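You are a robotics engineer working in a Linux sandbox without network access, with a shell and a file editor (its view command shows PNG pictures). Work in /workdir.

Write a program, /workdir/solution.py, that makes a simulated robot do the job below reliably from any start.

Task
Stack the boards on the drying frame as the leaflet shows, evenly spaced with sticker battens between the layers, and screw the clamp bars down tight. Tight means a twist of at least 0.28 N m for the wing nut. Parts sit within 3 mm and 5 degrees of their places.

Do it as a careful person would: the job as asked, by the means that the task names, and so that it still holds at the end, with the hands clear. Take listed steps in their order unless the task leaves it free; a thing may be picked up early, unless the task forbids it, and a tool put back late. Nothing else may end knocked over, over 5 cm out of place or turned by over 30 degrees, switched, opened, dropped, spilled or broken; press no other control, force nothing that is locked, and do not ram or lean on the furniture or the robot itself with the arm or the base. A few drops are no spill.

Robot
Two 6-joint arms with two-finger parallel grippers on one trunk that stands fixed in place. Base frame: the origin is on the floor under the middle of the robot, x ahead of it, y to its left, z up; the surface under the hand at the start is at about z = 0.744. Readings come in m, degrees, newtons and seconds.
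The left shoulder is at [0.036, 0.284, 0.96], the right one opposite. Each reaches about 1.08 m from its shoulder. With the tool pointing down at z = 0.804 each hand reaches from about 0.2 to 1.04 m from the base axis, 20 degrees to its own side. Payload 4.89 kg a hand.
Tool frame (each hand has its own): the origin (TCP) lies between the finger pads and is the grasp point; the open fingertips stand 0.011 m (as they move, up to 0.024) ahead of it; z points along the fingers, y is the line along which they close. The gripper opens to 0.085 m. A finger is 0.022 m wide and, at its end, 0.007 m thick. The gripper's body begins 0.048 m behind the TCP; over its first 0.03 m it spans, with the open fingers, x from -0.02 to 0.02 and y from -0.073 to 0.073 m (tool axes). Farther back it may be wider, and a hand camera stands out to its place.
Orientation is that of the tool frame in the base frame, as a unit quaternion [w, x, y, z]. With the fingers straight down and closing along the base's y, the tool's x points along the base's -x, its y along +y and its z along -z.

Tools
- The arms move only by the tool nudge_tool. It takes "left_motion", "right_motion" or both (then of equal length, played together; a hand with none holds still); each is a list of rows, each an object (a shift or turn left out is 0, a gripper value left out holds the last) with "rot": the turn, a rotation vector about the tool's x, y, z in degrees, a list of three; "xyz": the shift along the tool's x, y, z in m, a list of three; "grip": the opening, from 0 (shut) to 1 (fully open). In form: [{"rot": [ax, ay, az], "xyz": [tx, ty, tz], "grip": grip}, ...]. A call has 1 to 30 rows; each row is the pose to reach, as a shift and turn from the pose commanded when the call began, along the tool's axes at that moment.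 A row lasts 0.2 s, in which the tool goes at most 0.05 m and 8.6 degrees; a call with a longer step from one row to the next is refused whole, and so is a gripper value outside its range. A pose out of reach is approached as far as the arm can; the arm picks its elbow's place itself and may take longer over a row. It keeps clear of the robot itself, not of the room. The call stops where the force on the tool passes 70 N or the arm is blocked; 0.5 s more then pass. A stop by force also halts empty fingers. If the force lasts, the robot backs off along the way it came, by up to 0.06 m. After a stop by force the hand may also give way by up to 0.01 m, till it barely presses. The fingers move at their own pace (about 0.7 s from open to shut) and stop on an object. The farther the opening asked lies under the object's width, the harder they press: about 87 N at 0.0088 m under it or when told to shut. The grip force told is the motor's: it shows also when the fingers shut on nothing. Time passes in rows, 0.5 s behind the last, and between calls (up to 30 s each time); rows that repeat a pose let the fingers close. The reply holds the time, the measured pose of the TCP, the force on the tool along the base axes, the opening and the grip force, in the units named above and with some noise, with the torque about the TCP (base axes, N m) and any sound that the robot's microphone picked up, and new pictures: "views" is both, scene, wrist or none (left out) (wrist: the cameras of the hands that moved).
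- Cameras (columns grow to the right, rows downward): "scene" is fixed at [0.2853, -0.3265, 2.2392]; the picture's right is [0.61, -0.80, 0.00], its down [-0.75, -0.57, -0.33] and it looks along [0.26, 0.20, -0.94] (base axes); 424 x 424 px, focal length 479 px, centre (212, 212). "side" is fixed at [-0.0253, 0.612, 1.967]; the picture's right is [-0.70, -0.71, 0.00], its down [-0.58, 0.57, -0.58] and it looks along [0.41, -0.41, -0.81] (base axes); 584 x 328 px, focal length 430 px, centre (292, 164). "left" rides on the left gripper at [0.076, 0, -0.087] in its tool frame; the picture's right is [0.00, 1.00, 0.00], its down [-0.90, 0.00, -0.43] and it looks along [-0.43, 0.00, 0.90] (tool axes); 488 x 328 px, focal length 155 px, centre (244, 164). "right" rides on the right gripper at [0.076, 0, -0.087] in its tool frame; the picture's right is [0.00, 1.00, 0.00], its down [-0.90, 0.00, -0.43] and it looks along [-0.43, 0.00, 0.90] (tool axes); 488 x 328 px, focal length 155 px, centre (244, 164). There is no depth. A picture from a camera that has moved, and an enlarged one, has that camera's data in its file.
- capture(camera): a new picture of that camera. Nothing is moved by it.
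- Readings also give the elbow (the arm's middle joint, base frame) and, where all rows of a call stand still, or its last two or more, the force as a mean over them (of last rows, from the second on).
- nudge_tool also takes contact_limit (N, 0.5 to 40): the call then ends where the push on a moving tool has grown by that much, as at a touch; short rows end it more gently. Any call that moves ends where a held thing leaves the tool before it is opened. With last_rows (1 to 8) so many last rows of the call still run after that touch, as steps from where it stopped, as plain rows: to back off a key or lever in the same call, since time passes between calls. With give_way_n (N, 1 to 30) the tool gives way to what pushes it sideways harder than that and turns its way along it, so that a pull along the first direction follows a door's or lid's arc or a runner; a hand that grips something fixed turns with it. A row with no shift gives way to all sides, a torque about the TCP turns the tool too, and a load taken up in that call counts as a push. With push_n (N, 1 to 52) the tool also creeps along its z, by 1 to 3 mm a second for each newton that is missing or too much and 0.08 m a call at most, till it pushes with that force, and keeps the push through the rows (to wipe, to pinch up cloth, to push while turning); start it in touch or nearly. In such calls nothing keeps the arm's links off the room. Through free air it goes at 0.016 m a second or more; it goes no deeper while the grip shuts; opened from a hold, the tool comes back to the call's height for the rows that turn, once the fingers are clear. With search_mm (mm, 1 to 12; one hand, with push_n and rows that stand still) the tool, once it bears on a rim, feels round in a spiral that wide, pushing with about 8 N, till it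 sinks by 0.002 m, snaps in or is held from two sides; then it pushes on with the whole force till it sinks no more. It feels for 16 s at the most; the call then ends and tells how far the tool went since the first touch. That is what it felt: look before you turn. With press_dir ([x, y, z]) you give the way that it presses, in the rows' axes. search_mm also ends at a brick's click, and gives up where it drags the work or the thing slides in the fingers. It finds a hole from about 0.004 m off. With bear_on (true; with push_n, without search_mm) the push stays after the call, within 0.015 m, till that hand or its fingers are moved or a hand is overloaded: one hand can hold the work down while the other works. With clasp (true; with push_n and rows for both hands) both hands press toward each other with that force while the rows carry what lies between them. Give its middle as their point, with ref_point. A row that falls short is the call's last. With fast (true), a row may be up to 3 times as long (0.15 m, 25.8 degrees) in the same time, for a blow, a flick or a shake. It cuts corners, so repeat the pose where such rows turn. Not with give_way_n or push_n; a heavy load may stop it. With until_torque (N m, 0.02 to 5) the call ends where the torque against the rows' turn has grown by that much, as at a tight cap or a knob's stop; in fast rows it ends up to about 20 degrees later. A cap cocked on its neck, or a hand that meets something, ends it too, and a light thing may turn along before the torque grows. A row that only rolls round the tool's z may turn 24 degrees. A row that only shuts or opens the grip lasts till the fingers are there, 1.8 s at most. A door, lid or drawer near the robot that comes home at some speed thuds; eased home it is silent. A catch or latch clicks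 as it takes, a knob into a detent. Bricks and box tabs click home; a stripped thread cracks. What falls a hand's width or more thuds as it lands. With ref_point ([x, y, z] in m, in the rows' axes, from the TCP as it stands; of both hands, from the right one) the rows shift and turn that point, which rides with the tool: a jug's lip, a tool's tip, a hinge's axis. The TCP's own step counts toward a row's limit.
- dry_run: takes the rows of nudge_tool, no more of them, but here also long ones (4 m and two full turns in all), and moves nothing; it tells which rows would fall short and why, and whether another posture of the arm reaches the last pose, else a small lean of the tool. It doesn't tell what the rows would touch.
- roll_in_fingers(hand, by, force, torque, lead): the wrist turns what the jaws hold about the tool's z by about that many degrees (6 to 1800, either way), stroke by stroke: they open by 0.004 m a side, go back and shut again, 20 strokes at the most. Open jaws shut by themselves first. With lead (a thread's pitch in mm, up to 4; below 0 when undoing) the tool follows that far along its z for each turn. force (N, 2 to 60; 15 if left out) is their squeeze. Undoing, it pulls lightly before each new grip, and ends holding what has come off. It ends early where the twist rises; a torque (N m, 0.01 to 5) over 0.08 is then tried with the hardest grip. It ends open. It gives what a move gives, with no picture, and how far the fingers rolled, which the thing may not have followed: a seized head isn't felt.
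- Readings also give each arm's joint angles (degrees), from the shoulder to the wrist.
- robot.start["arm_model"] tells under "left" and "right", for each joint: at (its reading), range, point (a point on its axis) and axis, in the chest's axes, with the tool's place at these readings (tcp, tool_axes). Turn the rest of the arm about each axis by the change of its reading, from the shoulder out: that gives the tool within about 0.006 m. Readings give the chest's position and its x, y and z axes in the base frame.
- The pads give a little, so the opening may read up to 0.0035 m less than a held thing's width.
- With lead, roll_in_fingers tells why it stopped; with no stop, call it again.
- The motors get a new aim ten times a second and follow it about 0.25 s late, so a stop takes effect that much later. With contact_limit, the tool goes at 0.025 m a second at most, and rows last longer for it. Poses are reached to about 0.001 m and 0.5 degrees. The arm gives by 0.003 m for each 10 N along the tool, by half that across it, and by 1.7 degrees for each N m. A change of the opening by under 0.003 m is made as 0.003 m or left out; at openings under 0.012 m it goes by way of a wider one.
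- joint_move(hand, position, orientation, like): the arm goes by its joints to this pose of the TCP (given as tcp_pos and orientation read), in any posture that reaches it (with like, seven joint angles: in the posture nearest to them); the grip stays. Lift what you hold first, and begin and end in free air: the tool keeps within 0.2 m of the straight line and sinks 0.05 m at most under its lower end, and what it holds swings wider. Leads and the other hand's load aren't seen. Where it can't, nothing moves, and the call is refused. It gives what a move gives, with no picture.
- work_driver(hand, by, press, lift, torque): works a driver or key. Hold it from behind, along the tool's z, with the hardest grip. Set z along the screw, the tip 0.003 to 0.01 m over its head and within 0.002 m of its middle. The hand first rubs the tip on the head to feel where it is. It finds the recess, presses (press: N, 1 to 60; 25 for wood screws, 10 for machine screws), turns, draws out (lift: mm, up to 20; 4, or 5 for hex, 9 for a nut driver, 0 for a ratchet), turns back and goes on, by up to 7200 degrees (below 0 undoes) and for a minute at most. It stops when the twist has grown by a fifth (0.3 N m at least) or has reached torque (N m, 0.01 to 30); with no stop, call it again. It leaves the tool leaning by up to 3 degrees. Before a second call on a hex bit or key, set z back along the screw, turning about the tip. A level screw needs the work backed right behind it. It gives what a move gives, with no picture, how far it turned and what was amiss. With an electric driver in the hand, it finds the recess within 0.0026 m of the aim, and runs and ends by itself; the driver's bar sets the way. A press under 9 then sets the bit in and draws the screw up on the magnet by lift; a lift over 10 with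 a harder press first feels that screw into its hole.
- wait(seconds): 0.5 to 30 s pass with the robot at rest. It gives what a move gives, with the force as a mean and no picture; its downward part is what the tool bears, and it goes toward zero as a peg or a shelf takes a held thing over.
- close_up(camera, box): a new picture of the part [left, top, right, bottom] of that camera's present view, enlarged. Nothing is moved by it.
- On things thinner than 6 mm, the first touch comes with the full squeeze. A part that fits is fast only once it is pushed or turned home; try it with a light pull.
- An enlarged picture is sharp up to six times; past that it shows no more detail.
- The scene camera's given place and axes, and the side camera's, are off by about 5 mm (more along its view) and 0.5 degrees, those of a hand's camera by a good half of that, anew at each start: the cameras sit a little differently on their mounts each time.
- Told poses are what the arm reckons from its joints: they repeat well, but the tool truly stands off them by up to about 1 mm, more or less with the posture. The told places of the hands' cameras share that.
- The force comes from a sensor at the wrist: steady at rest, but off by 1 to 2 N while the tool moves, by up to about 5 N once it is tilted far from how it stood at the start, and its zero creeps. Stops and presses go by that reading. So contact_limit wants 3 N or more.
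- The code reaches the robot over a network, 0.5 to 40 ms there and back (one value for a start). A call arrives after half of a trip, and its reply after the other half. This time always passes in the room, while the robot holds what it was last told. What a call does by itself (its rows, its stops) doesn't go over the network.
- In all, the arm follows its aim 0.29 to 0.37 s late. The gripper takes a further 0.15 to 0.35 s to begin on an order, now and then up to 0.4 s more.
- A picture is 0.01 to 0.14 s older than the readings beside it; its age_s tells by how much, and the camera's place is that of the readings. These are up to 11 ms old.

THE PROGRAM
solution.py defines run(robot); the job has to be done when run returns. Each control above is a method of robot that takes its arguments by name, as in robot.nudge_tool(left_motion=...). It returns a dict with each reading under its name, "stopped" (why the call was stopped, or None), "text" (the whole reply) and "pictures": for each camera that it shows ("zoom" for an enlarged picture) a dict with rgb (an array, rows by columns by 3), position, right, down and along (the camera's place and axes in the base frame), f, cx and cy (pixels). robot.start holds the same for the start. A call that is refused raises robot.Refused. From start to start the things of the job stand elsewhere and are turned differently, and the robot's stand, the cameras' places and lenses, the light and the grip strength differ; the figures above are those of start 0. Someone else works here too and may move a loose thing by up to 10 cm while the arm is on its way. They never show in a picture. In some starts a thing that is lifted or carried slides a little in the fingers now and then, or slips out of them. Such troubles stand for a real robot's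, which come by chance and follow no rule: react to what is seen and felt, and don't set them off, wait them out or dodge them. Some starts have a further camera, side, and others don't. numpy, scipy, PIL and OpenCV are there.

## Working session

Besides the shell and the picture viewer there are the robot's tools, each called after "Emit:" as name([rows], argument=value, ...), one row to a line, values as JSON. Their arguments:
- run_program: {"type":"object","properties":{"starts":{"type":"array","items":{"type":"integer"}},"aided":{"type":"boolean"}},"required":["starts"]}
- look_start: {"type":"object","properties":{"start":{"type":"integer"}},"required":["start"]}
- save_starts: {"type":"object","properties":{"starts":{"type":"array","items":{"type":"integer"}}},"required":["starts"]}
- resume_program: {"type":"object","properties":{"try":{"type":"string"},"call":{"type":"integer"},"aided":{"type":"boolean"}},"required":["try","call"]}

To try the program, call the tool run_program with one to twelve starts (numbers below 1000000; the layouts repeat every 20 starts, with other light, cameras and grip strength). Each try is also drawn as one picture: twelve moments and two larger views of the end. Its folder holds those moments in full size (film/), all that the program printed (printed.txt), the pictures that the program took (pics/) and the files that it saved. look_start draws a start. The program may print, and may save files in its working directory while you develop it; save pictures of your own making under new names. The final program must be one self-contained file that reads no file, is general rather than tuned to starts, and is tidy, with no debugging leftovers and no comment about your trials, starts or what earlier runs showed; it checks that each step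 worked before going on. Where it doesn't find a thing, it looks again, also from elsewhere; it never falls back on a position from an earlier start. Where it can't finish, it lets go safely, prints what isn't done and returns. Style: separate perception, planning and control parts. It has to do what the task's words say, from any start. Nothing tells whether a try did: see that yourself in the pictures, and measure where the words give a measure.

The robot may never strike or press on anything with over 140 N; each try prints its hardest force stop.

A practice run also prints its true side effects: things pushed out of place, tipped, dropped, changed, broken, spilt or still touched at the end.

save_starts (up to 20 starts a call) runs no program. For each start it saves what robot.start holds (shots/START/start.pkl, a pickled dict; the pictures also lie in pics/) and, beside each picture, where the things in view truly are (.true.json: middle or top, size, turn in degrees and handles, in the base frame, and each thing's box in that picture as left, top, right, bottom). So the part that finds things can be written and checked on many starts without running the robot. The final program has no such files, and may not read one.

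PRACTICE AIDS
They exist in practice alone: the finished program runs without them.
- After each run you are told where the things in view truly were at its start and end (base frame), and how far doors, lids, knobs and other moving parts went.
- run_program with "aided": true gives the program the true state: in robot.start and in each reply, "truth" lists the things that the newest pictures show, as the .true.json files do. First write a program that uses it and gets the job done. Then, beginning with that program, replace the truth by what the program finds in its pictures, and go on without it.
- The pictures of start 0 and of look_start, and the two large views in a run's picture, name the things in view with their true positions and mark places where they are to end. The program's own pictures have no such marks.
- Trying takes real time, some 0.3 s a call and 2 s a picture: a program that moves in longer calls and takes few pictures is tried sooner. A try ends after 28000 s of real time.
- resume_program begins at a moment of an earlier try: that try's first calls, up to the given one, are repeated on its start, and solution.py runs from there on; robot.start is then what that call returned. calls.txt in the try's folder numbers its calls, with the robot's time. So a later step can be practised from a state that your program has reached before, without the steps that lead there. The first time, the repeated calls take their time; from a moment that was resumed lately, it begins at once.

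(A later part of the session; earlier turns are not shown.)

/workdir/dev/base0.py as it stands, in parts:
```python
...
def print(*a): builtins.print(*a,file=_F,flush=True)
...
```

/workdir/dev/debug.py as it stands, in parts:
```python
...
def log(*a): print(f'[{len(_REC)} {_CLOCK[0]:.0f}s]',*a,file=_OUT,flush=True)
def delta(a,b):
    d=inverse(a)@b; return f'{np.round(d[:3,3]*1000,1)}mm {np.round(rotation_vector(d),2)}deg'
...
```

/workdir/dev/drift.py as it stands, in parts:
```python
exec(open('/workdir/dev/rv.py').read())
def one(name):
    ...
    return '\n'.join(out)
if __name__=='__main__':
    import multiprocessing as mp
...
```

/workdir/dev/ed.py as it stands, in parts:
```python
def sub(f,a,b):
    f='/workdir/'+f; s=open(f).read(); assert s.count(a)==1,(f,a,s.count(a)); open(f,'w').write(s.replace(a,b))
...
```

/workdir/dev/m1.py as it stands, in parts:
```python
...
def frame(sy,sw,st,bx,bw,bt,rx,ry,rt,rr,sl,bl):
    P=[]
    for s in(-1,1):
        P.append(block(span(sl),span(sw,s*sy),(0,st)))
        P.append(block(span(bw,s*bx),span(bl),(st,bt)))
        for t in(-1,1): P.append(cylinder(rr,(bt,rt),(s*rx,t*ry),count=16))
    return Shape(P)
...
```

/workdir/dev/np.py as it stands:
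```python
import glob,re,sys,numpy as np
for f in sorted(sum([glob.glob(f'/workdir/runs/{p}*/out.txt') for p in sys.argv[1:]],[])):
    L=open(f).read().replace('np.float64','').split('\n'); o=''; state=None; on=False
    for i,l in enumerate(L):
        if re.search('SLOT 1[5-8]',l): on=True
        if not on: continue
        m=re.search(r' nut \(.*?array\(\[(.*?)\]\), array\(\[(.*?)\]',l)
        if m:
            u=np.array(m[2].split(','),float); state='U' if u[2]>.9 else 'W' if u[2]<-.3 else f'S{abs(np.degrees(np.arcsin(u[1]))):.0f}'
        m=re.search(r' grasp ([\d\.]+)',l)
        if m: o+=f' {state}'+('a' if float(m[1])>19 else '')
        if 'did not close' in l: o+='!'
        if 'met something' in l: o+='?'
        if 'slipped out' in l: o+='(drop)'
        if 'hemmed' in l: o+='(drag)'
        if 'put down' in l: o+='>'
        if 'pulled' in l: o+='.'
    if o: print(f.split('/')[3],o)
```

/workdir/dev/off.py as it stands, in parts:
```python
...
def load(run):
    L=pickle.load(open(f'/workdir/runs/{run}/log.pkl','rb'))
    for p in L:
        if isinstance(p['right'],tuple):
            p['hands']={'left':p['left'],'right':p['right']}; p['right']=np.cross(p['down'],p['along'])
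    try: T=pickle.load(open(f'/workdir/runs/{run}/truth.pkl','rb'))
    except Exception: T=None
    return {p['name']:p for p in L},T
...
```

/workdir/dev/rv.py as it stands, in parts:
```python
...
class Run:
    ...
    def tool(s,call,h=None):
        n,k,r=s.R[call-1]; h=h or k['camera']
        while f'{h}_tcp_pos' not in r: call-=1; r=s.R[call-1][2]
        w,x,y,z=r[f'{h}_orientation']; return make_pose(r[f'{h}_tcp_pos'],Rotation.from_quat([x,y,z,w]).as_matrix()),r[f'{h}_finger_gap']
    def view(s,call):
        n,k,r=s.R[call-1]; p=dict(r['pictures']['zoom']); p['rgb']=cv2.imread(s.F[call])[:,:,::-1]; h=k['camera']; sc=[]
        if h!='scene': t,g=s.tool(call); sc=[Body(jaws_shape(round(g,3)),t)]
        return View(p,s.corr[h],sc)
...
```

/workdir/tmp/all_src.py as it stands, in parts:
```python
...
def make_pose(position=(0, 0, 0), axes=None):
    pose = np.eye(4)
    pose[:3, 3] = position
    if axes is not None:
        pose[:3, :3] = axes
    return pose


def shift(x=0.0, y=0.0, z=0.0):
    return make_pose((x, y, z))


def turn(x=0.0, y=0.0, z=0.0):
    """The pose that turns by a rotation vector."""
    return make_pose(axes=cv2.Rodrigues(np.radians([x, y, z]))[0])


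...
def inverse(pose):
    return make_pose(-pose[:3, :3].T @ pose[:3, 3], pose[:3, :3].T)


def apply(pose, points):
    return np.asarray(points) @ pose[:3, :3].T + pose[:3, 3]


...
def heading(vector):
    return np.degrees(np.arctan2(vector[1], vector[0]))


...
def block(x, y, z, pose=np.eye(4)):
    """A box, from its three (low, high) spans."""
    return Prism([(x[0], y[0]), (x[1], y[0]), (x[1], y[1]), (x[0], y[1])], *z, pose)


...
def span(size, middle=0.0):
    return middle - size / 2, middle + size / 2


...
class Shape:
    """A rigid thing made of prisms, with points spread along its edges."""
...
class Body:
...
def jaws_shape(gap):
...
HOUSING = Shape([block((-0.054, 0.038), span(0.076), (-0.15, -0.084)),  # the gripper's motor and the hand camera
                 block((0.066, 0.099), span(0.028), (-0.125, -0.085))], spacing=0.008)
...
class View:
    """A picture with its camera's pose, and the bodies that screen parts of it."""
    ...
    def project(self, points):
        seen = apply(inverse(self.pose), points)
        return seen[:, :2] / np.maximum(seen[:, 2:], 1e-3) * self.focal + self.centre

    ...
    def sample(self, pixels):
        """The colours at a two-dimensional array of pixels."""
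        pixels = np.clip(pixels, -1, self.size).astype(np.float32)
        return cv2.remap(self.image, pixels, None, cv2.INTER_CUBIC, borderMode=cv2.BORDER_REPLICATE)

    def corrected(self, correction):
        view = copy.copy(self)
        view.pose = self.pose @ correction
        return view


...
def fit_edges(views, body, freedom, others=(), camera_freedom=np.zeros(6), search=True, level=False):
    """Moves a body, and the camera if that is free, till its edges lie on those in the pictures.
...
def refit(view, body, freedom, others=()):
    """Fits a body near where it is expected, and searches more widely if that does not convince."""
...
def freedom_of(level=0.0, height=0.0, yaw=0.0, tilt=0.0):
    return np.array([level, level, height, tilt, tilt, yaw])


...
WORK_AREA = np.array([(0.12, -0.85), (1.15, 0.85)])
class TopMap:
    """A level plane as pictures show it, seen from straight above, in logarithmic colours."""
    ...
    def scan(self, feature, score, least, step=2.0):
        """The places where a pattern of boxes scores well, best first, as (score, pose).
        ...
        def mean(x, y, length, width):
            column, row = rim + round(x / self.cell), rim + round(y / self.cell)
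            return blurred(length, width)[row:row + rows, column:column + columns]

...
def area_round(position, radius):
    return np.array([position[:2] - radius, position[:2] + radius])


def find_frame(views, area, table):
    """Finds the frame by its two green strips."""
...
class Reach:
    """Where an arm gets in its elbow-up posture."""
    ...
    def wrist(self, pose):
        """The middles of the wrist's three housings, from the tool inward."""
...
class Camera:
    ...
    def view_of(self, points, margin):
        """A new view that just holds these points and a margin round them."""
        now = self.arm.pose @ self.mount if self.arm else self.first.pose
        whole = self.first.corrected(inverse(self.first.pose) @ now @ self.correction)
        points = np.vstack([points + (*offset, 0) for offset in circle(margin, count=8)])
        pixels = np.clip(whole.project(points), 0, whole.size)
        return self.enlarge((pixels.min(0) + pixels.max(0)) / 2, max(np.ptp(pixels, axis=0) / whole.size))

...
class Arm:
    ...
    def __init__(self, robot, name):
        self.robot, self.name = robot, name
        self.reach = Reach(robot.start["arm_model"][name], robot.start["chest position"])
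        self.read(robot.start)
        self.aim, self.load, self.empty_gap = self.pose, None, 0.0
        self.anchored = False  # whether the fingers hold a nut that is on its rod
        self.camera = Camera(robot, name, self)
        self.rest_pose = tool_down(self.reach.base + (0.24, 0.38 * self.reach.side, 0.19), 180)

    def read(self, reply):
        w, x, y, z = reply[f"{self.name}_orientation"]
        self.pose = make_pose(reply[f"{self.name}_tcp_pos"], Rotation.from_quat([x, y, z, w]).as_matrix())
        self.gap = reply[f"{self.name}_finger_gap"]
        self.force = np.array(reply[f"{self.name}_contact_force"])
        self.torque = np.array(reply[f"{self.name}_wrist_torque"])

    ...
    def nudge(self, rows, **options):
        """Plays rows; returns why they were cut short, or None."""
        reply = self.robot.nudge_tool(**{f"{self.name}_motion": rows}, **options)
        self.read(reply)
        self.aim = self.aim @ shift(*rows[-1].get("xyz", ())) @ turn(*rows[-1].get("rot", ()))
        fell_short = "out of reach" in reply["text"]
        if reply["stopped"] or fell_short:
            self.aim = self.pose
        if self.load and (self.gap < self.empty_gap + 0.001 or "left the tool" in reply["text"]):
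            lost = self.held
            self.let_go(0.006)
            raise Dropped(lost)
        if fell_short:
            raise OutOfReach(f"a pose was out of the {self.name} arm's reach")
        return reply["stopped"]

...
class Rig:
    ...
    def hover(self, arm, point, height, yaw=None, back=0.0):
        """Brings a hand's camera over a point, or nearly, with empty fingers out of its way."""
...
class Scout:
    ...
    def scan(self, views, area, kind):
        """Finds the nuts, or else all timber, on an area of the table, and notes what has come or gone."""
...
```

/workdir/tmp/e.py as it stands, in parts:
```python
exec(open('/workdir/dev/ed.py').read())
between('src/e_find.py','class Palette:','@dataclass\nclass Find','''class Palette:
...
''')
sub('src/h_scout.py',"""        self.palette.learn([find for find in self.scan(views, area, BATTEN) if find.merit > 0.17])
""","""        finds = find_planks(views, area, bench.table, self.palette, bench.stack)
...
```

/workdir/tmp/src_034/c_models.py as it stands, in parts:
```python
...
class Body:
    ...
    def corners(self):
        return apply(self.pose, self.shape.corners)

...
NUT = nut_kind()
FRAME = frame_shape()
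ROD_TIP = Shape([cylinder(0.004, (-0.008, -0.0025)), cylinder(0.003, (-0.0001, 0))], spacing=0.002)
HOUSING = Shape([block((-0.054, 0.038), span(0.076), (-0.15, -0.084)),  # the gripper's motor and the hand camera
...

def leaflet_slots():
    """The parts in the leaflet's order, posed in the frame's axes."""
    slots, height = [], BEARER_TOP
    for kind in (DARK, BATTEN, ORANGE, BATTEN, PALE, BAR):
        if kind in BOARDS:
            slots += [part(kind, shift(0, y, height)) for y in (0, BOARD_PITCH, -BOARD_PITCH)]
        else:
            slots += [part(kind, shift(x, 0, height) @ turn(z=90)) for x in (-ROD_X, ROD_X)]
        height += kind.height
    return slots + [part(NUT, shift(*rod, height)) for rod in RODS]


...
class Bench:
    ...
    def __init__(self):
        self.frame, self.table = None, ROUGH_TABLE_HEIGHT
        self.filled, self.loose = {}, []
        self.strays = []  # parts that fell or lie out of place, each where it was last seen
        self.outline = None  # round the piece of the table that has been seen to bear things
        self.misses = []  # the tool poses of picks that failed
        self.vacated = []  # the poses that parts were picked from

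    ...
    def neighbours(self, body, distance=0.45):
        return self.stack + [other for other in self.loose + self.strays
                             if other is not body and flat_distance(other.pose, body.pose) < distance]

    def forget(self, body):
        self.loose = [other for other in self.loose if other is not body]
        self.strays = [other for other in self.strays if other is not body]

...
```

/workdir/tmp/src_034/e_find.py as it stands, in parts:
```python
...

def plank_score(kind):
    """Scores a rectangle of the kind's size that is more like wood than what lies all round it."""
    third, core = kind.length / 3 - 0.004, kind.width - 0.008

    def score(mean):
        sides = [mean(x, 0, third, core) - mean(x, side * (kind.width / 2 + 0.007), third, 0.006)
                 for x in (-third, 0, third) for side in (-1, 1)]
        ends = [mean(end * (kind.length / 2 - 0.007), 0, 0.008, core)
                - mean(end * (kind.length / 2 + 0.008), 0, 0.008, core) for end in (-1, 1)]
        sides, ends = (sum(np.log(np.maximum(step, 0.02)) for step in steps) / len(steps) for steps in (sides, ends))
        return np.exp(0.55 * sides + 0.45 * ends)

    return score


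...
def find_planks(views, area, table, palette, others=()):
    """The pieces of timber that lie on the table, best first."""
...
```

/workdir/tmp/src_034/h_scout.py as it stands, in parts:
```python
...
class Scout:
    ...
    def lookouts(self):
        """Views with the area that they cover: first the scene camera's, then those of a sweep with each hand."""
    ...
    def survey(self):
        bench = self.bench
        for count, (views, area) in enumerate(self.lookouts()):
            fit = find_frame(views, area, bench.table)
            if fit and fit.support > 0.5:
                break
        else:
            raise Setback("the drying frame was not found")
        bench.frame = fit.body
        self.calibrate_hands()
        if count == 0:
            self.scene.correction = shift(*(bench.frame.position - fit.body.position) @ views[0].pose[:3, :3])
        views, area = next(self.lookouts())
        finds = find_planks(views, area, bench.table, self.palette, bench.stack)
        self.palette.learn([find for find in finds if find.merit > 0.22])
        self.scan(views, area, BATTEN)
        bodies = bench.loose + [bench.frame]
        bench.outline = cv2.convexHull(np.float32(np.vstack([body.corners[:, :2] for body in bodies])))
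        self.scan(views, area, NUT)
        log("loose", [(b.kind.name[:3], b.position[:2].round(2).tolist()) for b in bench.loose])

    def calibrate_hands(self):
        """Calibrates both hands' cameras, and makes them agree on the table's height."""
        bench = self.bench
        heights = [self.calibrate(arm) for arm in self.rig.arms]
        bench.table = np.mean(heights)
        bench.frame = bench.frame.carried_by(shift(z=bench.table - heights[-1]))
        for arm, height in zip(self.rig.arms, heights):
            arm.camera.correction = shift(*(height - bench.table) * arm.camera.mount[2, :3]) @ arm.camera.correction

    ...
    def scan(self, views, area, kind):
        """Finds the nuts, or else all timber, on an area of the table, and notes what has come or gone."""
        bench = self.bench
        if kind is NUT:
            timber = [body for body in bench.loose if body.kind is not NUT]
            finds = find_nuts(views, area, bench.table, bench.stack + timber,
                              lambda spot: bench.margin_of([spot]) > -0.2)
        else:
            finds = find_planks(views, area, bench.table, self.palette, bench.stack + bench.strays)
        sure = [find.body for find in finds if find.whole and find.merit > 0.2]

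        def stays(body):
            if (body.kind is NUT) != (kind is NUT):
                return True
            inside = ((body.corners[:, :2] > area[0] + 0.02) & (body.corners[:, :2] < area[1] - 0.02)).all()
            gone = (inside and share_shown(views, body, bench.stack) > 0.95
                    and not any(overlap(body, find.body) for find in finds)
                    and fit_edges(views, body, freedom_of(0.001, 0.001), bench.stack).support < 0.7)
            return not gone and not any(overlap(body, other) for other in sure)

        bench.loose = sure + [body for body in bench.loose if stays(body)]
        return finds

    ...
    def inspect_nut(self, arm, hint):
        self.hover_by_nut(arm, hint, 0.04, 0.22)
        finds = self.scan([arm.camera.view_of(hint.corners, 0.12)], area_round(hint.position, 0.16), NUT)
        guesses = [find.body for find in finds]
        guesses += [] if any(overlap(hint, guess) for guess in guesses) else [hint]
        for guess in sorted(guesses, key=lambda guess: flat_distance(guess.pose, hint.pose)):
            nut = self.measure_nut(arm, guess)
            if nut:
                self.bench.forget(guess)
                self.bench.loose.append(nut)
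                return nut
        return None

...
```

View /workdir/tmp/a.png

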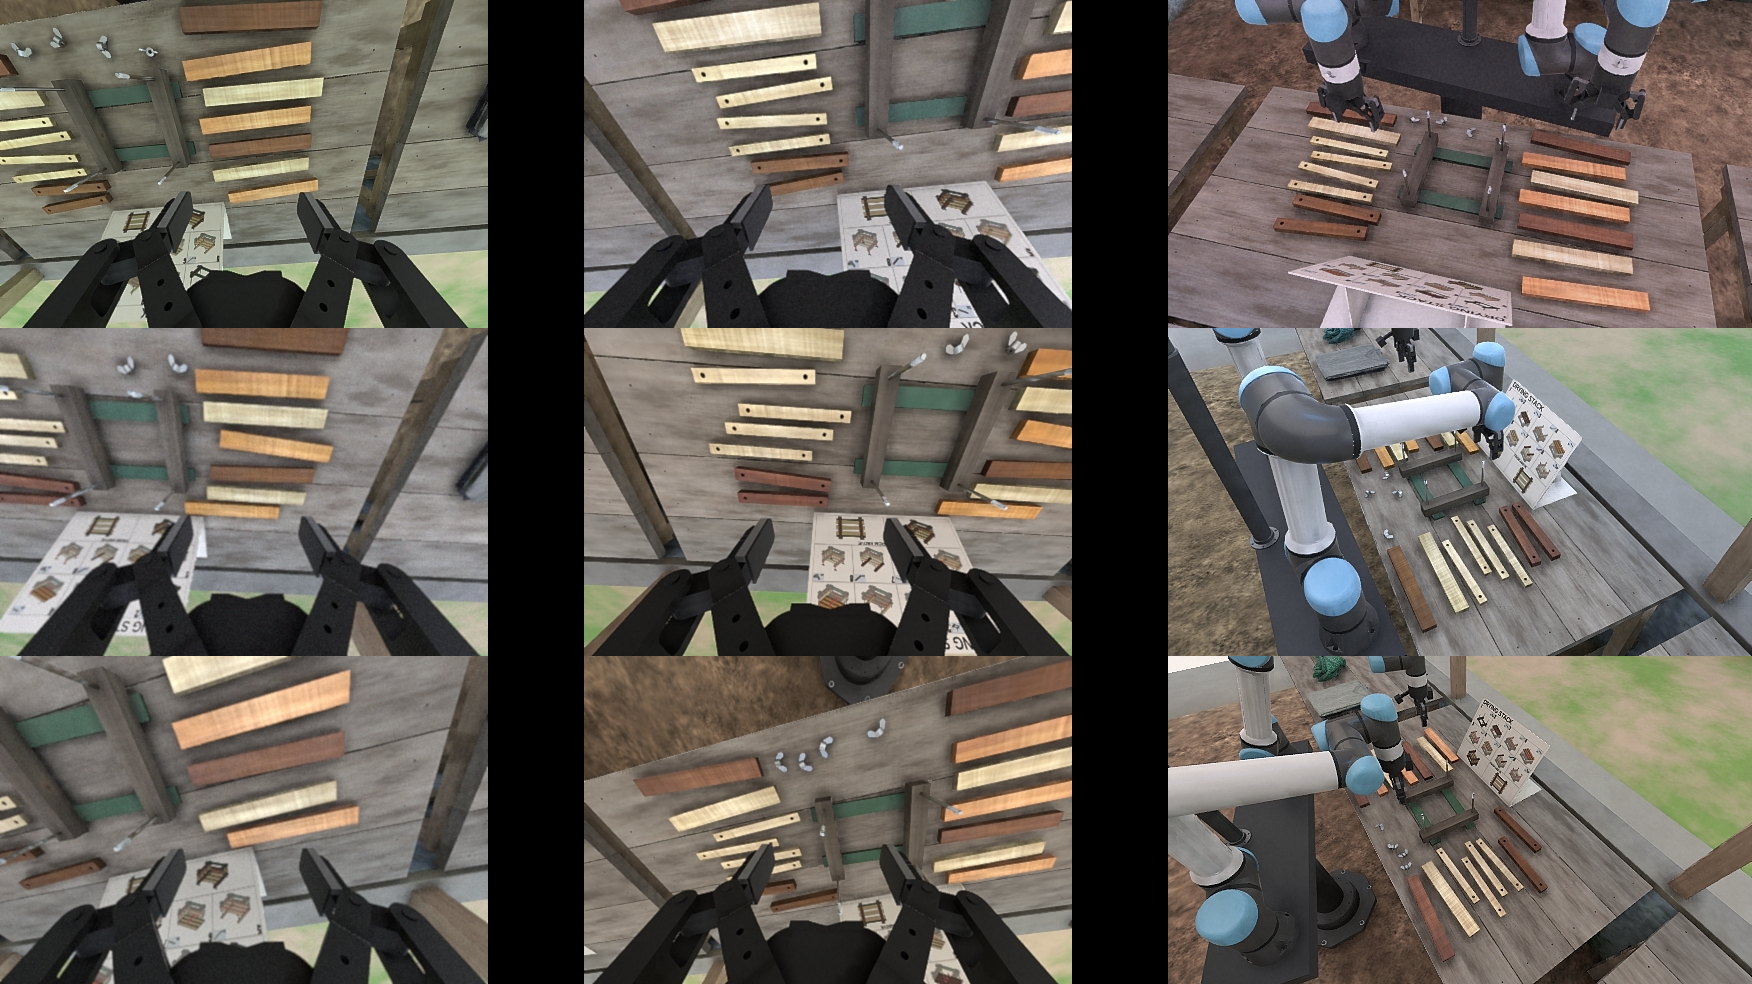

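```bash
cd /workdir && cat > tmp/lf3.py <<'E'
exec(open('/workdir/dev/rv.py').read())
from multiprocessing import Pool
def plate(W,L,lean): return Shape([block(span(W),(-0.003,0),(0,L),turn(x=lean))],spacing=0.01)
def seeds(views,area,table):
    def foot(mean):
        steps=[mean(x,-0.008,0.1,0.008)-mean(x,0.012,0.1,0.008) for x in (-0.15,-0.05,0.05,0.15)]
        return np.minimum(np.min(steps,axis=0),mean(0,-0.06,0.3,0.1))
    top=TopMap(views,area,table,0.004)
    return top.scan(top.colours[...,2],foot,0.02,step=3.0)[:3]
def work(name):
    r=Run(name)
    calls=[c for c in r.F if r.R[c-1][1]['camera']=='scene'][4:8]
    vs=[r.view(c) for c in calls]
    f=find_frame(vs,area_round(r.frame.position,0.25),r.table)
    c=shift(*(r.frame.position-f.body.position)@vs[0].pose[:3,:3]); vs=[v.corrected(c) for v in vs]
    sd=seeds(vs,WORK_AREA,r.table)
    out=[f'{name} '+' | '.join(f'{s:.2f} {(inverse(r.frame.pose)@p)[:2,3]} {heading(p[:,0])-heading(r.frame.pose[:,0]):.0f}' for s,p in sd)]
    res=[]
    for W in (0.40,0.41,0.42,0.43):
      for L in (0.27,0.285,0.297,0.31,0.325):
        for lean in (15,20,25,30,35):
            fit=fit_edges(vs,Body(plate(W,L,lean),sd[0][1]),freedom_of(0.01,0,2))
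            fit=fit_edges(vs,fit.body,freedom_of(0.003,0,0.5),search=False)
            res.append((fit.strength,fit.support,W,L,lean))
    return out,res
if __name__=='__main__':
    names=[n.split('/')[-1] for n in sorted(glob.glob('/workdir/runs/03[45]_*'))]
    with Pool(4) as p: R=p.map(work,names)
    for o,res in R: print(o[0], np.round(max(res),3))
    A=np.mean([res for _,res in R],axis=0)
    print(A[np.argsort(-A[:,0])[:6]])
E
nproc; time python3 tmp/lf3.py
```

```text
2
034_start301 0.19 [-0.2   -0.549] 3 | 0.19 [-0.16  -0.549] 3 | 0.17 [-0.095 -0.544] 3 [ 0.382  0.422  0.43   0.325 25.   ]
034_start303 0.19 [-0.041 -0.33 ] -0 | 0.19 [-0.089 -0.256] -0 | 0.18 [ 0.106 -0.391] -51 [ 0.563  0.704  0.43   0.27  25.   ]
034_start306 0.33 [-0.115 -0.499] 10 | 0.32 [-0.19  -0.512] 10 | 0.30 [-0.063 -0.491] 10 [ 0.368  0.353  0.43   0.325 25.   ]
034_start311 0.26 [-0.095 -0.528] 5 | 0.21 [-0.037 -0.451] -40 | 0.20 [ 0.092 -0.513] 5 [ 0.345  0.351  0.43   0.31  20.   ]
034_start312 0.30 [-0.004 -0.279] 3 | 0.29 [ 0.108 -0.273] 0 | 0.23 [ 0.177 -0.27 ] 6 [ 0.499  0.711  0.4    0.31  30.   ]
034_start313 0.32 [-0.335 -0.459] 74 | 0.31 [ 0.152 -0.425] -88 | 0.29 [-0.313 -0.53 ] 2 [ 0.361  0.366  0.42   0.27  35.   ]
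034_start317 0.09 [ 0.506 -0.317] 1 | 0.08 [ 0.697 -0.269] -89 | 0.06 [-0.638 -0.119] -14 [ 0.547  0.685  0.41   0.27  30.   ]
034_start318 0.29 [-0.107 -0.275] -10 | 0.26 [ 0.086 -0.428] -49 | 0.26 [ 0.105 -0.444] -52 [ 0.436  0.619  0.41   0.31  25.   ]
035_start321 0.22 [0.561 0.131] -15 | 0.10 [ 0.477 -0.669] 0 | 0.08 [-0.085 -0.576] 3 [ 0.351  0.328  0.43   0.27  15.   ]
035_start322 0.21 [ 0.048 -0.3  ] 1 | 0.21 [-0.034 -0.377] 4 | 0.21 [-0.088 -0.311] 1 [ 0.478  0.464  0.4    0.297 35.   ]
035_start324 0.16 [ 0.035 -0.322] 3 | 0.14 [-0.169 -0.32 ] -9 | 0.14 [ 0.128 -0.313] 6 [ 0.569  0.563  0.43   0.285 25.   ]
035_start326 0.44 [ 0.327 -0.501] 4 | 0.44 [-0.451 -0.545] 4 | 0.44 [ 0.431 -0.489] 4 [ 0.43   0.703  0.42   0.27  20.   ]
035_start329 0.12 [-0.164 -0.522] 2 | 0.08 [-0.02  -0.516] -1 | 0.08 [-0.228 -0.521] -7 [ 0.316  0.372  0.43   0.27  15.   ]
035_start331 0.35 [ 0.091 -0.525] 4 | 0.32 [-0.009 -0.533] 4 | 0.32 [-0.061 -0.529] 1 [ 0.261  0.267  0.41   0.325 35.   ]
035_start332 0.22 [-0.018 -0.275] 3 | 0.21 [ 0.131 -0.267] 3 | 0.21 [ 0.037 -0.343] 6 [ 0.459  0.564  0.43   0.31  25.   ]
035_start338 0.24 [-0.108 -0.271] -10 | 0.23 [ 0.074 -0.428] -52 | 0.21 [-0.067 -0.349] -10 [ 0.501  0.692  0.4    0.285 35.   ]
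[[ 0.372  0.462  0.43   0.325 30.   ]
 [ 0.37   0.452  0.42   0.31  30.   ]
 [ 0.37   0.452  0.41   0.325 30.   ]
 [ 0.37   0.457  0.42   0.285 35.   ]
 [ 0.37   0.457  0.4    0.325 30.   ]
 [ 0.37   0.459  0.41   0.285 35.   ]]
real	1m5.489s
user	2m9.370s
sys	0m0.275s
```

```bash
cd /workdir && cat > tmp/lf4.py <<'E'
exec(open('/workdir/dev/off.py').read())
from scipy.optimize import least_squares
import json
C={2:[(766,15),(891,14),(879,96),(772,97)],14:[(1389,604),(1523,611),(1503,696),(1395,692)],9:[(1424,360),(1558,366),(1531,433),(1424,429)],7:[(794,353),(918,370),(905,416),(799,399)],18:[(1044,884),(1173,865),(1190,957),(1085,974)],6:[(485,348),(619,343),(585,432),(477,436)]}
D=[]
for s,c in C.items():
    S=pickle.load(open(f'/workdir/shots/{s}/start.pkl','rb')); v=View(S['pictures']['scene'])
    T=json.load(open(glob.glob(f'/workdir/shots/{s}/pics/*scene.true.json')[0]))['things'][0]
    c=np.array(c,float)-(325*(s%5),288*(s//5)); P=np.c_[1.35-0.004*c[:,1],0.65-0.004*c[:,0],np.full(4,0.744)]
    D.append((v,v.project(P),T,P))
def res(p):
    W,L,lean=p[:3]; out=[]
    for i,(v,px,T,P) in enumerate(D):
        x,y,a=p[3+3*i:6+3*i]
        Q=apply(shift(x,y,T['foot_top_z'][0])@turn(z=a)@turn(x=lean),np.array([(W/2,0,L),(-W/2,0,L),(-W/2,0,0),(W/2,0,0)]))
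        out+=list((v.project(Q)-px).ravel())
    return out
p0=[0.42,0.3,25]+[u for d in D for u in (*d[3][2:,:2].mean(0),90)]
r=least_squares(res,p0); print(r.x[:3],np.std(r.fun))
for i,(v,px,T,P) in enumerate(D):
    F=shift(*T['centre'][:2])@turn(z=T['yaw']%180); print(apply(inverse(F),(*r.x[3+3*i:5+3*i],0)),r.x[5+3*i]-T['yaw']%180)
E
python3 tmp/lf4.py
```

```text
[ 0.424  0.3   31.905] 1.4030314787721676
[-0.023 -0.297  0.   ] 1.4556873327913138
[ 0.014 -0.262  0.   ] -6.131574378912504
[-0.052 -0.236  0.   ] -0.5788704466167047
[-0.091 -0.206  0.   ] -8.26745095661201
[-0.043 -0.297  0.   ] -13.1568168344983
[-0.071 -0.281  0.   ] 6.561780411666874
```

```bash
cd /workdir && cat > tmp/lf5.py <<'E'
exec(open('/workdir/dev/off.py').read())
import json
from multiprocessing import Pool
def leaflet_shape(grown=0.0):
    return Shape([block(span(0.42 + 2 * grown), (-0.002, 0), (-grown, 0.297 + grown), turn(x=31))], spacing=0.01)
LEAFLET=leaflet_shape()
def find_leaflet(view, area, table):
    """Finds the leaflet, which roughly faces the robot, by its blank margin."""
    def whiteness(rim, yaw):
        points = spots[:, None] + apply(turn(z=yaw), rim)
        colours = view.sample(view.project(points.reshape(-1, 3)).reshape(len(spots), -1, 2))
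        return np.log(np.maximum(colours[..., 2], 0) + 8)

    spots = np.array(list(itertools.product(*(np.arange(low, high, 0.012) for low, high in zip(*area)), [table])))
    rims, guesses = [leaflet_shape(grown).points[::5] for grown in (-0.008, 0.012)], []
    for yaw in range(60, 121, 4):
        inside, outside = (whiteness(rim, yaw) for rim in rims)
        scores = np.clip(inside - outside, -0.1, 0.15).mean(1) - K * np.minimum(np.abs(inside - np.median(inside, 1)[:, None]), 0.2).mean(1)
        guesses.append((scores.max(), shift(*spots[scores.argmax()]) @ turn(z=yaw)))
    s,pose=max(guesses,key=lambda g:g[0])
    return s,refit(view, Body(LEAFLET, pose), freedom_of(0.005, 0.003, 1.5))
def ring(g):
    W,L=0.21+g,0.297
    u=np.linspace(-0.9,0.9,14)
    return apply(turn(x=31),np.vstack([np.c_[u*0.21,0*u,0*u+z] for z in (-g,L+g)]+[np.c_[0*u+x,0*u,(u+1)/2*L] for x in (-W,W)]))
class R_: 
    def __init__(s,g): s.points=np.repeat(ring(g),5,0)
leaflet_shape=R_
K=0.7
def work(s):
    S=pickle.load(open(f'/workdir/shots/{s}/start.pkl','rb')); v=View(S['pictures']['scene'])
    T=json.load(open(glob.glob(f'/workdir/shots/{s}/pics/*scene.true.json')[0]))['things'][0]
    t=time.time(); sc,fit=find_leaflet(v,area_round(np.array(T['centre']),0.5),T['foot_top_z'][0]); t=time.time()-t
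    F=shift(*T['centre'][:2])@turn(z=T['yaw']%180)
    return s,sc,fit.support,apply(inverse(F),fit.body.position)[:2],heading(fit.body.pose[:,0])-T['yaw']%180,t
if __name__=='__main__':
    with Pool(2) as p: R=p.map(work,[s+k for s in range(20) for k in (0,20,40,100)])
    for i in range(20): print(i,' | '.join(f'{sc:.2f} {su:.2f} {p} {a:.0f}' for s,sc,su,p,a,t in R[4*i:4*i+4]))
    print(R[0][-1])
E
time python3 tmp/lf5.py
```

```text
0 0.11 1.00 [-0.096 -0.279] 0 | 0.07 0.99 [-0.096 -0.269] -0 | 0.09 0.98 [-0.08  -0.275] -1 | 0.11 0.85 [-0.077 -0.271] -0
1 0.09 0.97 [ 0.001 -0.298] -0 | 0.06 0.95 [-0.005 -0.302] -0 | 0.10 0.97 [-0.011 -0.29 ] 1 | 0.06 0.89 [-0.009 -0.308] 1
2 0.09 1.00 [-0.023 -0.299] 1 | 0.10 1.00 [-0.022 -0.301] 2 | 0.09 0.99 [-0.033 -0.303] 2 | 0.02 0.93 [-0.016 -0.307] 2
3 0.09 0.96 [-0.018 -0.265] -3 | 0.10 1.00 [-0.015 -0.252] -2 | 0.10 0.95 [-0.017 -0.248] -3 | 0.09 0.95 [-0.026 -0.247] -3
4 0.09 0.99 [ 0.054 -0.263] 2 | 0.08 1.00 [ 0.044 -0.264] 3 | 0.10 1.00 [ 0.041 -0.278] 1 | 0.07 1.00 [ 0.038 -0.262] 3
5 0.08 0.96 [-0.021 -0.232] 1 | 0.07 0.96 [-0.017 -0.236] 2 | 0.07 1.00 [-0.019 -0.245] 1 | 0.09 1.00 [-0.026 -0.236] 2
6 0.06 0.89 [-0.072 -0.283] 7 | -0.00 0.57 [-0.003  0.444] 3 | 0.06 0.90 [-0.071 -0.279] 7 | 0.06 0.88 [-0.071 -0.277] 7
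7 0.09 0.99 [-0.09  -0.207] -8 | 0.08 0.99 [-0.087 -0.209] -7 | 0.08 0.97 [-0.083 -0.202] -8 | 0.06 0.80 [-0.06  -0.474] -10
8 0.04 0.64 [ 0.128 -0.434] 5 | 0.09 0.99 [ 0.077 -0.25 ] 6 | 0.07 0.97 [ 0.081 -0.258] 5 | 0.08 0.98 [ 0.077 -0.261] 6
9 0.07 0.99 [-0.049 -0.234] -1 | 0.09 0.99 [-0.042 -0.218] -1 | 0.10 0.92 [-0.042 -0.228] -1 | 0.04 0.86 [-0.045 -0.235] -1
10 0.09 0.98 [ 0.016 -0.301] 0 | 0.09 1.00 [ 0.008 -0.306] 0 | 0.08 0.98 [ 0.007 -0.294] 0 | 0.05 1.00 [ 0.019 -0.305] 0
11 0.02 0.88 [ 0.003 -0.294] 1 | 0.09 0.98 [ 0.021 -0.289] 2 | 0.07 0.98 [ 0.    -0.289] 2 | 0.08 1.00 [ 0.013 -0.291] 2
12 0.08 0.96 [ 0.056 -0.262] 2 | 0.09 0.99 [ 0.052 -0.276] 3 | 0.08 0.99 [ 0.057 -0.267] 2 | 0.09 1.00 [ 0.056 -0.272] 3
13 0.07 0.97 [-0.068 -0.243] 1 | 0.09 0.94 [-0.081 -0.279] 1 | 0.09 0.92 [-0.076 -0.267] 0 | 0.04 0.55 [-0.091 -0.476] -0
14 0.08 1.00 [ 0.021 -0.267] -7 | 0.08 1.00 [ 0.025 -0.272] -7 | 0.07 0.99 [ 0.036 -0.268] -7 | 0.11 1.00 [ 0.029 -0.264] -8
15 0.04 0.82 [ 0.071 -0.252] 6 | 0.10 1.00 [ 0.069 -0.271] 5 | 0.11 0.99 [ 0.086 -0.263] 5 | 0.08 1.00 [ 0.07  -0.264] 5
16 0.08 0.98 [ 0.017 -0.281] 3 | 0.08 1.00 [ 0.023 -0.296] 3 | 0.07 0.99 [ 0.025 -0.297] 2 | 0.09 1.00 [ 0.018 -0.299] 3
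17 0.09 0.84 [-0.021 -0.269] 0 | 0.06 0.92 [-0.026 -0.276] 0 | 0.04 0.56 [-0.014 -0.452] -1 | 0.10 1.00 [-0.012 -0.262] 0
18 0.10 0.91 [-0.046 -0.288] -11 | 0.10 1.00 [-0.04  -0.278] -12 | 0.07 0.96 [-0.041 -0.285] -12 | 0.10 0.98 [-0.044 -0.282] -12
19 0.07 1.00 [ 0.011 -0.264] 0 | 0.06 0.97 [ 0.004 -0.242] -0 | 0.08 1.00 [ 0.017 -0.264] 0 | 0.08 0.99 [ 0.008 -0.259] 0
6.025863170623779
real	1m54.953s
user	3m43.474s
sys	0m4.347s
```

```bash
cd /workdir && cat > dev/lc.py <<'E'
# clearance of hand and load from the leaflet in recorded runs
exec(open('/workdir/dev/rv.py').read())
LAY={0:(-.088,-.273,0),1:(-.006,-.3,0),2:(-.023,-.302,2),3:(-.018,-.252,-3),4:(.043,-.264,2),5:(-.02,-.236,1),6:(-.071,-.279,7),7:(-.087,-.207,-8),8:(.078,-.257,6),9:(-.044,-.23,-1),10:(.012,-.302,0),11:(.009,-.29,2),12:(.055,-.27,2),13:(-.076,-.265,1),14:(.027,-.268,-7),15:(.072,-.263,5),16:(.02,-.295,3),17:(-.02,-.269,0),18:(-.042,-.283,-12),19:(.01,-.26,0)}
PL=Shape([block(span(0.42),(-0.002,0),(0,0.297),turn(x=31))],spacing=0.01)
def dist(L,P):
    q=apply(inverse(L@turn(x=31)),P); return np.linalg.norm(q-np.clip(q,(-.21,0,0),(.21,0,.297)),axis=1).min()
for n in sorted(glob.glob(f'/workdir/runs/{sys.argv[1]}_*')):
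    n=n.split('/')[-1]; r=Run(n); x,y,a=LAY[int(n.split('start')[1])%20]
    L=shift(*r.frame.position)@turn(z=heading(r.frame.pose[:,0])%180)@shift(x,y)@turn(z=a)
    prev=r.S; best={'hand':(9,0),'load':(9,0),'wrist':(9,0)}
    reach={h:Reach(r.S['arm_model'][h],r.S['chest position']) for h in('left','right')}
    for i,(nm,k,rep) in enumerate(r.R):
        if isinstance(rep,str): continue
        if nm=='nudge_tool':
            for h in('left','right'):
                if f'{h}_motion' in k:
                    w,*v=prev[f'{h}_orientation']; P=make_pose(prev[f'{h}_tcp_pos'],Rotation.from_quat([*v,w]).as_matrix()); g=rep[f'{h}_finger_gap']
                    held=rep[f'{h}_gripper_force']>50 and prev[f'{h}_gripper_force']>50 and g>0.02
                    for row in k[f'{h}_motion']:
                        Q=P@shift(*row.get('xyz',()))@turn(*row.get('rot',()))
                        if dist(L,Q[None,:3,3])>0.35: continue
                        c={'hand':min(dist(L,apply(Q,HOUSING.points)),dist(L,apply(Q,jaws_shape(round(g,3)).corners))),'wrist':dist(L,reach[h].wrist(Q))-0.07}
                        if held: c['load']=dist(L,apply(Q,np.array([(u,s*g/2,0.025) for u in (np.linspace(-.2,.1,16) if g>.036 else np.linspace(-.15,.1,16)) for s in(-1,1)])))
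                        for key,val in c.items(): best[key]=min(best[key],(round(float(val),3),i+1))
        if 'left_tcp_pos' in rep: prev=rep
    print(n,best)
E
python3 dev/lc.py '03[0-5]'
```

```text
030_start102 {'hand': (0.045, 325), 'load': (9, 0), 'wrist': (0.136, 280)}
030_start105 {'hand': (0.042, 439), 'load': (9, 0), 'wrist': (0.118, 439)}
030_start110 {'hand': (0.03, 240), 'load': (0.031, 242), 'wrist': (0.118, 240)}
030_start111 {'hand': (0.0, 929), 'load': (9, 0), 'wrist': (0.035, 929)}
031_start202 {'hand': (0.111, 494), 'load': (0.034, 288), 'wrist': (0.177, 494)}
031_start214 {'hand': (0.032, 449), 'load': (9, 0), 'wrist': (0.088, 449)}
031_start216 {'hand': (0.045, 255), 'load': (0.02, 257), 'wrist': (0.117, 255)}
031_start219 {'hand': (0.027, 204), 'load': (0.041, 206), 'wrist': (0.141, 204)}
032_start202 {'hand': (0.113, 2074), 'load': (0.032, 261), 'wrist': (0.178, 2074)}
032_start210 {'hand': (0.03, 285), 'load': (9, 0), 'wrist': (0.116, 699)}
032_start215 {'hand': (0.105, 425), 'load': (9, 0), 'wrist': (0.157, 424)}
032_start219 {'hand': (0.027, 186), 'load': (0.041, 188), 'wrist': (0.14, 187)}
034_start301 {'hand': (0.022, 136), 'load': (9, 0), 'wrist': (0.104, 135)}
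034_start303 {'hand': (0.046, 398), 'load': (0.041, 237), 'wrist': (0.094, 467)}
034_start306 {'hand': (0.04, 487), 'load': (0.053, 489), 'wrist': (0.134, 487)}
034_start311 {'hand': (0.0, 536), 'load': (9, 0), 'wrist': (0.126, 536)}
034_start312 {'hand': (0.097, 413), 'load': (9, 0), 'wrist': (0.131, 485)}
034_start313 {'hand': (0.003, 712), 'load': (0.028, 232), 'wrist': (0.109, 441)}
034_start317 {'hand': (0.064, 469), 'load': (9, 0), 'wrist': (0.131, 469)}
034_start318 {'hand': (0.105, 423), 'load': (9, 0), 'wrist': (0.161, 423)}
035_start321 {'hand': (0.0, 557), 'load': (0.104, 426), 'wrist': (0.097, 563)}
035_start322 {'hand': (0.112, 407), 'load': (0.033, 245), 'wrist': (0.177, 407)}
035_start324 {'hand': (0.014, 193), 'load': (9, 0), 'wrist': (0.128, 194)}
035_start326 {'hand': (0.039, 690), 'load': (0.053, 464), 'wrist': (-0.014, 690)}
035_start329 {'hand': (0.03, 205), 'load': (0.023, 207), 'wrist': (0.112, 206)}
035_start331 {'hand': (0.075, 439), 'load': (9, 0), 'wrist': (0.141, 439)}
035_start332 {'hand': (0.075, 553), 'load': (0.031, 259), 'wrist': (0.13, 492)}
035_start338 {'hand': (0.103, 480), 'load': (0.052, 274), 'wrist': (0.159, 480)}
```

```bash
cd /workdir && python3 dev/np.py 035 | cut -c1-330; python3 dev/np.py 034 | cut -c1-200; cat dev/ed.py; grep -n "others\[\|\.kind" src/e_find.py | cut -c1-150
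```

```text
035_start321  S0> U. U> U. S0> U. S0> U.
035_start322  U. S0> S20! S20>(drop) U. S0> U. S0> U.
035_start324  S0> U. U. S0> S20! S20> S20! S0> U. S20> U.
035_start326  S0> U. S0> S20>(drop) W> S20! S20! S0> U. U. S20! S20! S20> U.
035_start329  S0> U. S0> U. S0> U. S0> U.
035_start331  S0> U. S0> U. S0> U. S0> U.
035_start332  S0> U. S0> U. S0> U. S0> U.
035_start338  S0(drop) W> S20! S20! S0> U. U. S0> S20> U. S20>(drop) S20! S20! S20(drop) S20! S20> S20! S20! S20! S20> S20! S20!!
034_start301  S0> U. S0> U. S0>(drop) U. U> U.
034_start303  S0> U. S0> U. S0> U. S0> U.
034_start306  S0> U. S0> S0> U. S20> U. S20a> S20a> S20> U.
034_start311  S0> U. S0> U. S0> U. S0> U.
034_start312  S0> U. S0> U. S0> U. S0> U.
034_start313  U. S0> S20> U. S0> U. U.
034_start317  U. S0> U. S0> U. S0> S20> U.
034_start318  S0> U. S0> U. U. S0> S20> U.
def sub(f,a,b):
    f='/workdir/'+f; s=open(f).read(); assert s.count(a)==1,(f,a,s.count(a)); open(f,'w').write(s.replace(a,b))
def between(f,a,b,new):
    f='/workdir/'+f; s=open(f).read(); assert s.count(a)==1,(f,a,s.count(a)); i=s.index(a); j=s.index(b,i) if b else len(s); open(f,'w').write(s[:i]+new+s[j:])
116:    return face_grid(body, -0.005, body.kind.height, 3)
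120:    points = face_grid(body, 0.004, body.kind.height, 2)
141:        inside = colours_across(end * (body.kind.length / 2 - 0.006), [body.kind.height])
142:        outside = colours_across(end * (body.kind.length / 2 + 0.006), [0, body.kind.height])
172:            return sum(min(self.oddness(self.kind_like(find.body.kind, find.tint - offset), find.tint - offset), 4)
176:        kinds = [self.kind_like(find.body.kind, find.tint - offset) for find in finds]
209:        find.body = part(palette.kind_like(find.body.kind, find.tint), find.body.pose)
210:    return without_overlaps([find for find in finds if palette.oddness(find.body.kind, find.tint) < 4.5])
225:        self.views, self.kind, self.table, self.ridges = views, kind, table, []
241:        random, along = np.random.default_rng(0), np.linspace(*span(0.96 * self.kind.length), 20)[:, None]
281:    kind = last.kind
282:    alike = [body for body in known if body.kind and body.kind.wood == kind.wood]
```

```bash
cd /workdir && cp -r src tmp/src_035 && cat > tmp/e1.py <<'E'
exec(open('/workdir/dev/ed.py').read())
sub('src/c_models.py','''ROD_TIP = Shape(''','''LEAFLET = Shape([block(span(0.42), (-0.002, 0), (0, 0.297), turn(x=31))], spacing=0.01)  # it faces along its y
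ROD_TIP = Shape(''')
sub('src/c_models.py','''        self.filled, self.loose = {}, []
''','''        self.filled, self.loose = {}, []
        self.fixtures = []  # what else stands on the table: the leaflet
''')
sub('src/c_models.py','''[other for other in self.loose + self.strays
''','''[other for other in self.loose + self.strays + self.fixtures
''')
sub('src/c_models.py','''def leaflet_slots():''','''def lies_on_one_wing(body):
    return body.kind is NUT and abs(body.pose[2, 2]) < 0.2 and abs(body.pose[2, 1]) > 0.12


def leaflet_slots():''')
sub('src/e_find.py','''def plank_score(kind):''','''def find_leaflet(view, area, table):
    """Finds the leaflet, which roughly faces the robot, by its blank margin."""
    def whiteness(scale, yaw):
        points = spots[:, None] + apply(turn(z=yaw), middle + scale * (LEAFLET.points[::5] - middle))
        colours = view.sample(view.project(points.reshape(-1, 3)).reshape(len(spots), -1, 2))
        return np.log(np.maximum(colours[..., 2], 0) + 8)

    spots = np.array(list(itertools.product(*(np.arange(low, high, 0.012) for low, high in zip(*area)), [table])))
    middle, fits = LEAFLET.corners.mean(0), []
    for yaw in range(58, 123, 4):
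        inside, outside = whiteness(0.95, yaw), whiteness(1.07, yaw)
        blots = np.minimum(np.abs(inside - np.median(inside, axis=1, keepdims=True)), 0.2)
        best = spots[np.argmax((np.clip(inside - outside, -0.1, 0.15) - 0.7 * blots).mean(1))]
        fits.append(fit_edges([view], Body(LEAFLET, shift(*best) @ turn(z=yaw)), freedom_of(0.008, 0.003, 2)))
    return max(fits, key=lambda fit: fit.support)


def plank_score(kind):''')
sub('src/h_scout.py','''        views, area = next(self.lookouts())
        finds = find_planks(views, area, bench.table, self.palette, bench.stack)
''','''        views, area = next(self.lookouts())
        self.locate_leaflet()
        finds = find_planks(views, area, bench.table, self.palette, bench.stack)
''')
sub('src/h_scout.py','''    def calibrate_hands(self):''','''    def locate_leaflet(self):
        """Looks for the leaflet with the scene camera, and if need be with the hands' cameras."""
        bench = self.bench
        for camera in [self.scene] + [arm.camera for arm in self.rig.arms]:
            if camera.arm:
                self.rig.hover(camera.arm, bench.frame.position, 0.45, 90)
            view = camera.view_of(bench.frame.corners, 0.5)
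            fit = find_leaflet(view, area_round(bench.frame.position, 0.45), bench.table)
            log("leaflet", camera.name, round(fit.support, 2), delta(bench.frame.pose, fit.body.pose))
            if fit.support > 0.82:
                return bench.fixtures.append(fit.body)
        return print("The leaflet was not seen near the frame.")

    def calibrate_hands(self):''')
sub('src/h_scout.py','''bench.table, bench.stack + timber,
''','''bench.table, bench.stack + bench.fixtures + timber,
''')
sub('src/h_scout.py','''            if nut:
                self.bench.forget(guess)
                self.bench.loose.append(nut)
''','''            self.bench.forget(guess)
            if nut:
                self.bench.loose.append(nut)
''')
E
python3 tmp/e1.py
cat > tmp/lf6.py <<'E'
exec(open('/workdir/dev/off.py').read())
import json
from multiprocessing import Pool
exec([l for l in open('/workdir/dev/lc.py') if l.startswith('LAY')][0])
def work(s):
    S=pickle.load(open(f'/workdir/shots/{s}/start.pkl','rb')); v=View(S['pictures']['scene'])
    T=json.load(open(glob.glob(f'/workdir/shots/{s}/pics/*scene.true.json')[0]))['things'][0]
    t=time.time(); fit=find_leaflet(v,area_round(np.array(T['centre']),0.45),T['foot_top_z'][0]); t=time.time()-t
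    F=shift(*T['centre'][:2])@turn(z=T['yaw']%180)
    return s,fit.support,np.linalg.norm(apply(inverse(F),fit.body.position)[:2]-LAY[s%20][:2]),t
if __name__=='__main__':
    with Pool(2) as p: R=np.array(p.map(work,[s+k for s in range(20) for k in (0,20,40,100)]))
    print(R[(R[:,1]<0.88)|(R[:,2]>0.02)]); print(np.median(R,0))
E
time python3 tmp/lf6.py
```

```text
[[100.      0.86    0.011   2.733]
 [ 21.      0.808   0.017   2.833]
 [ 26.      0.539   0.011   4.843]
 [ 46.      0.839   0.006   6.69 ]
 [106.      0.76    0.006   3.558]
 [ 27.      0.716   0.013   2.566]
 [ 47.      0.724   0.016   5.172]
 [107.      0.745   0.032   2.487]
 [  8.      0.649   0.185   2.968]
 [108.      0.746   0.008   3.293]
 [109.      0.545   0.206   6.211]
 [110.      0.788   0.017   6.561]
 [ 32.      0.667   0.026   2.653]
 [ 13.      0.973   0.023   4.77 ]
 [ 53.      0.689   0.017   2.406]
 [113.      0.572   0.024   3.094]
 [ 15.      0.817   0.011   3.102]
 [ 17.      0.849   0.002   0.928]
 [ 57.      0.57    0.183   2.229]
 [ 38.      0.768   0.02    4.095]
 [ 58.      0.727   0.006   1.243]
 [ 39.      0.825   0.021   1.233]]
[39.5    0.979  0.009  3.085]
real	2m21.970s
user	4m35.584s
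sys	0m5.292s
```

```bash
cd /workdir && cat > tmp/e1.py <<'E'
exec(open('/workdir/dev/ed.py').read())
sub('src/e_find.py','''        fits.append(fit_edges([view], Body(LEAFLET, shift(*best) @ turn(z=yaw)), freedom_of(0.008, 0.003, 2)))
''','''        fits.append(refit(view, Body(LEAFLET, shift(*best) @ turn(z=yaw)), freedom_of(0.005, 0.004, 1.5, 0.3)))
''')
E
python3 tmp/e1.py; time python3 tmp/lf6.py
```

```text
[[ 26.      0.784   0.01    6.023]
 [  8.      0.662   0.182   4.814]
 [109.      0.874   0.004   4.123]
 [ 13.      0.978   0.026   8.127]
 [113.      0.838   0.014   4.745]
 [ 15.      0.988   0.587   2.077]
 [ 57.      0.664   0.014   5.739]
 [ 39.      0.995   0.023   1.586]]
[39.5    0.997  0.006  4.25 ]
real	3m6.444s
user	6m3.596s
sys	0m5.469s
```

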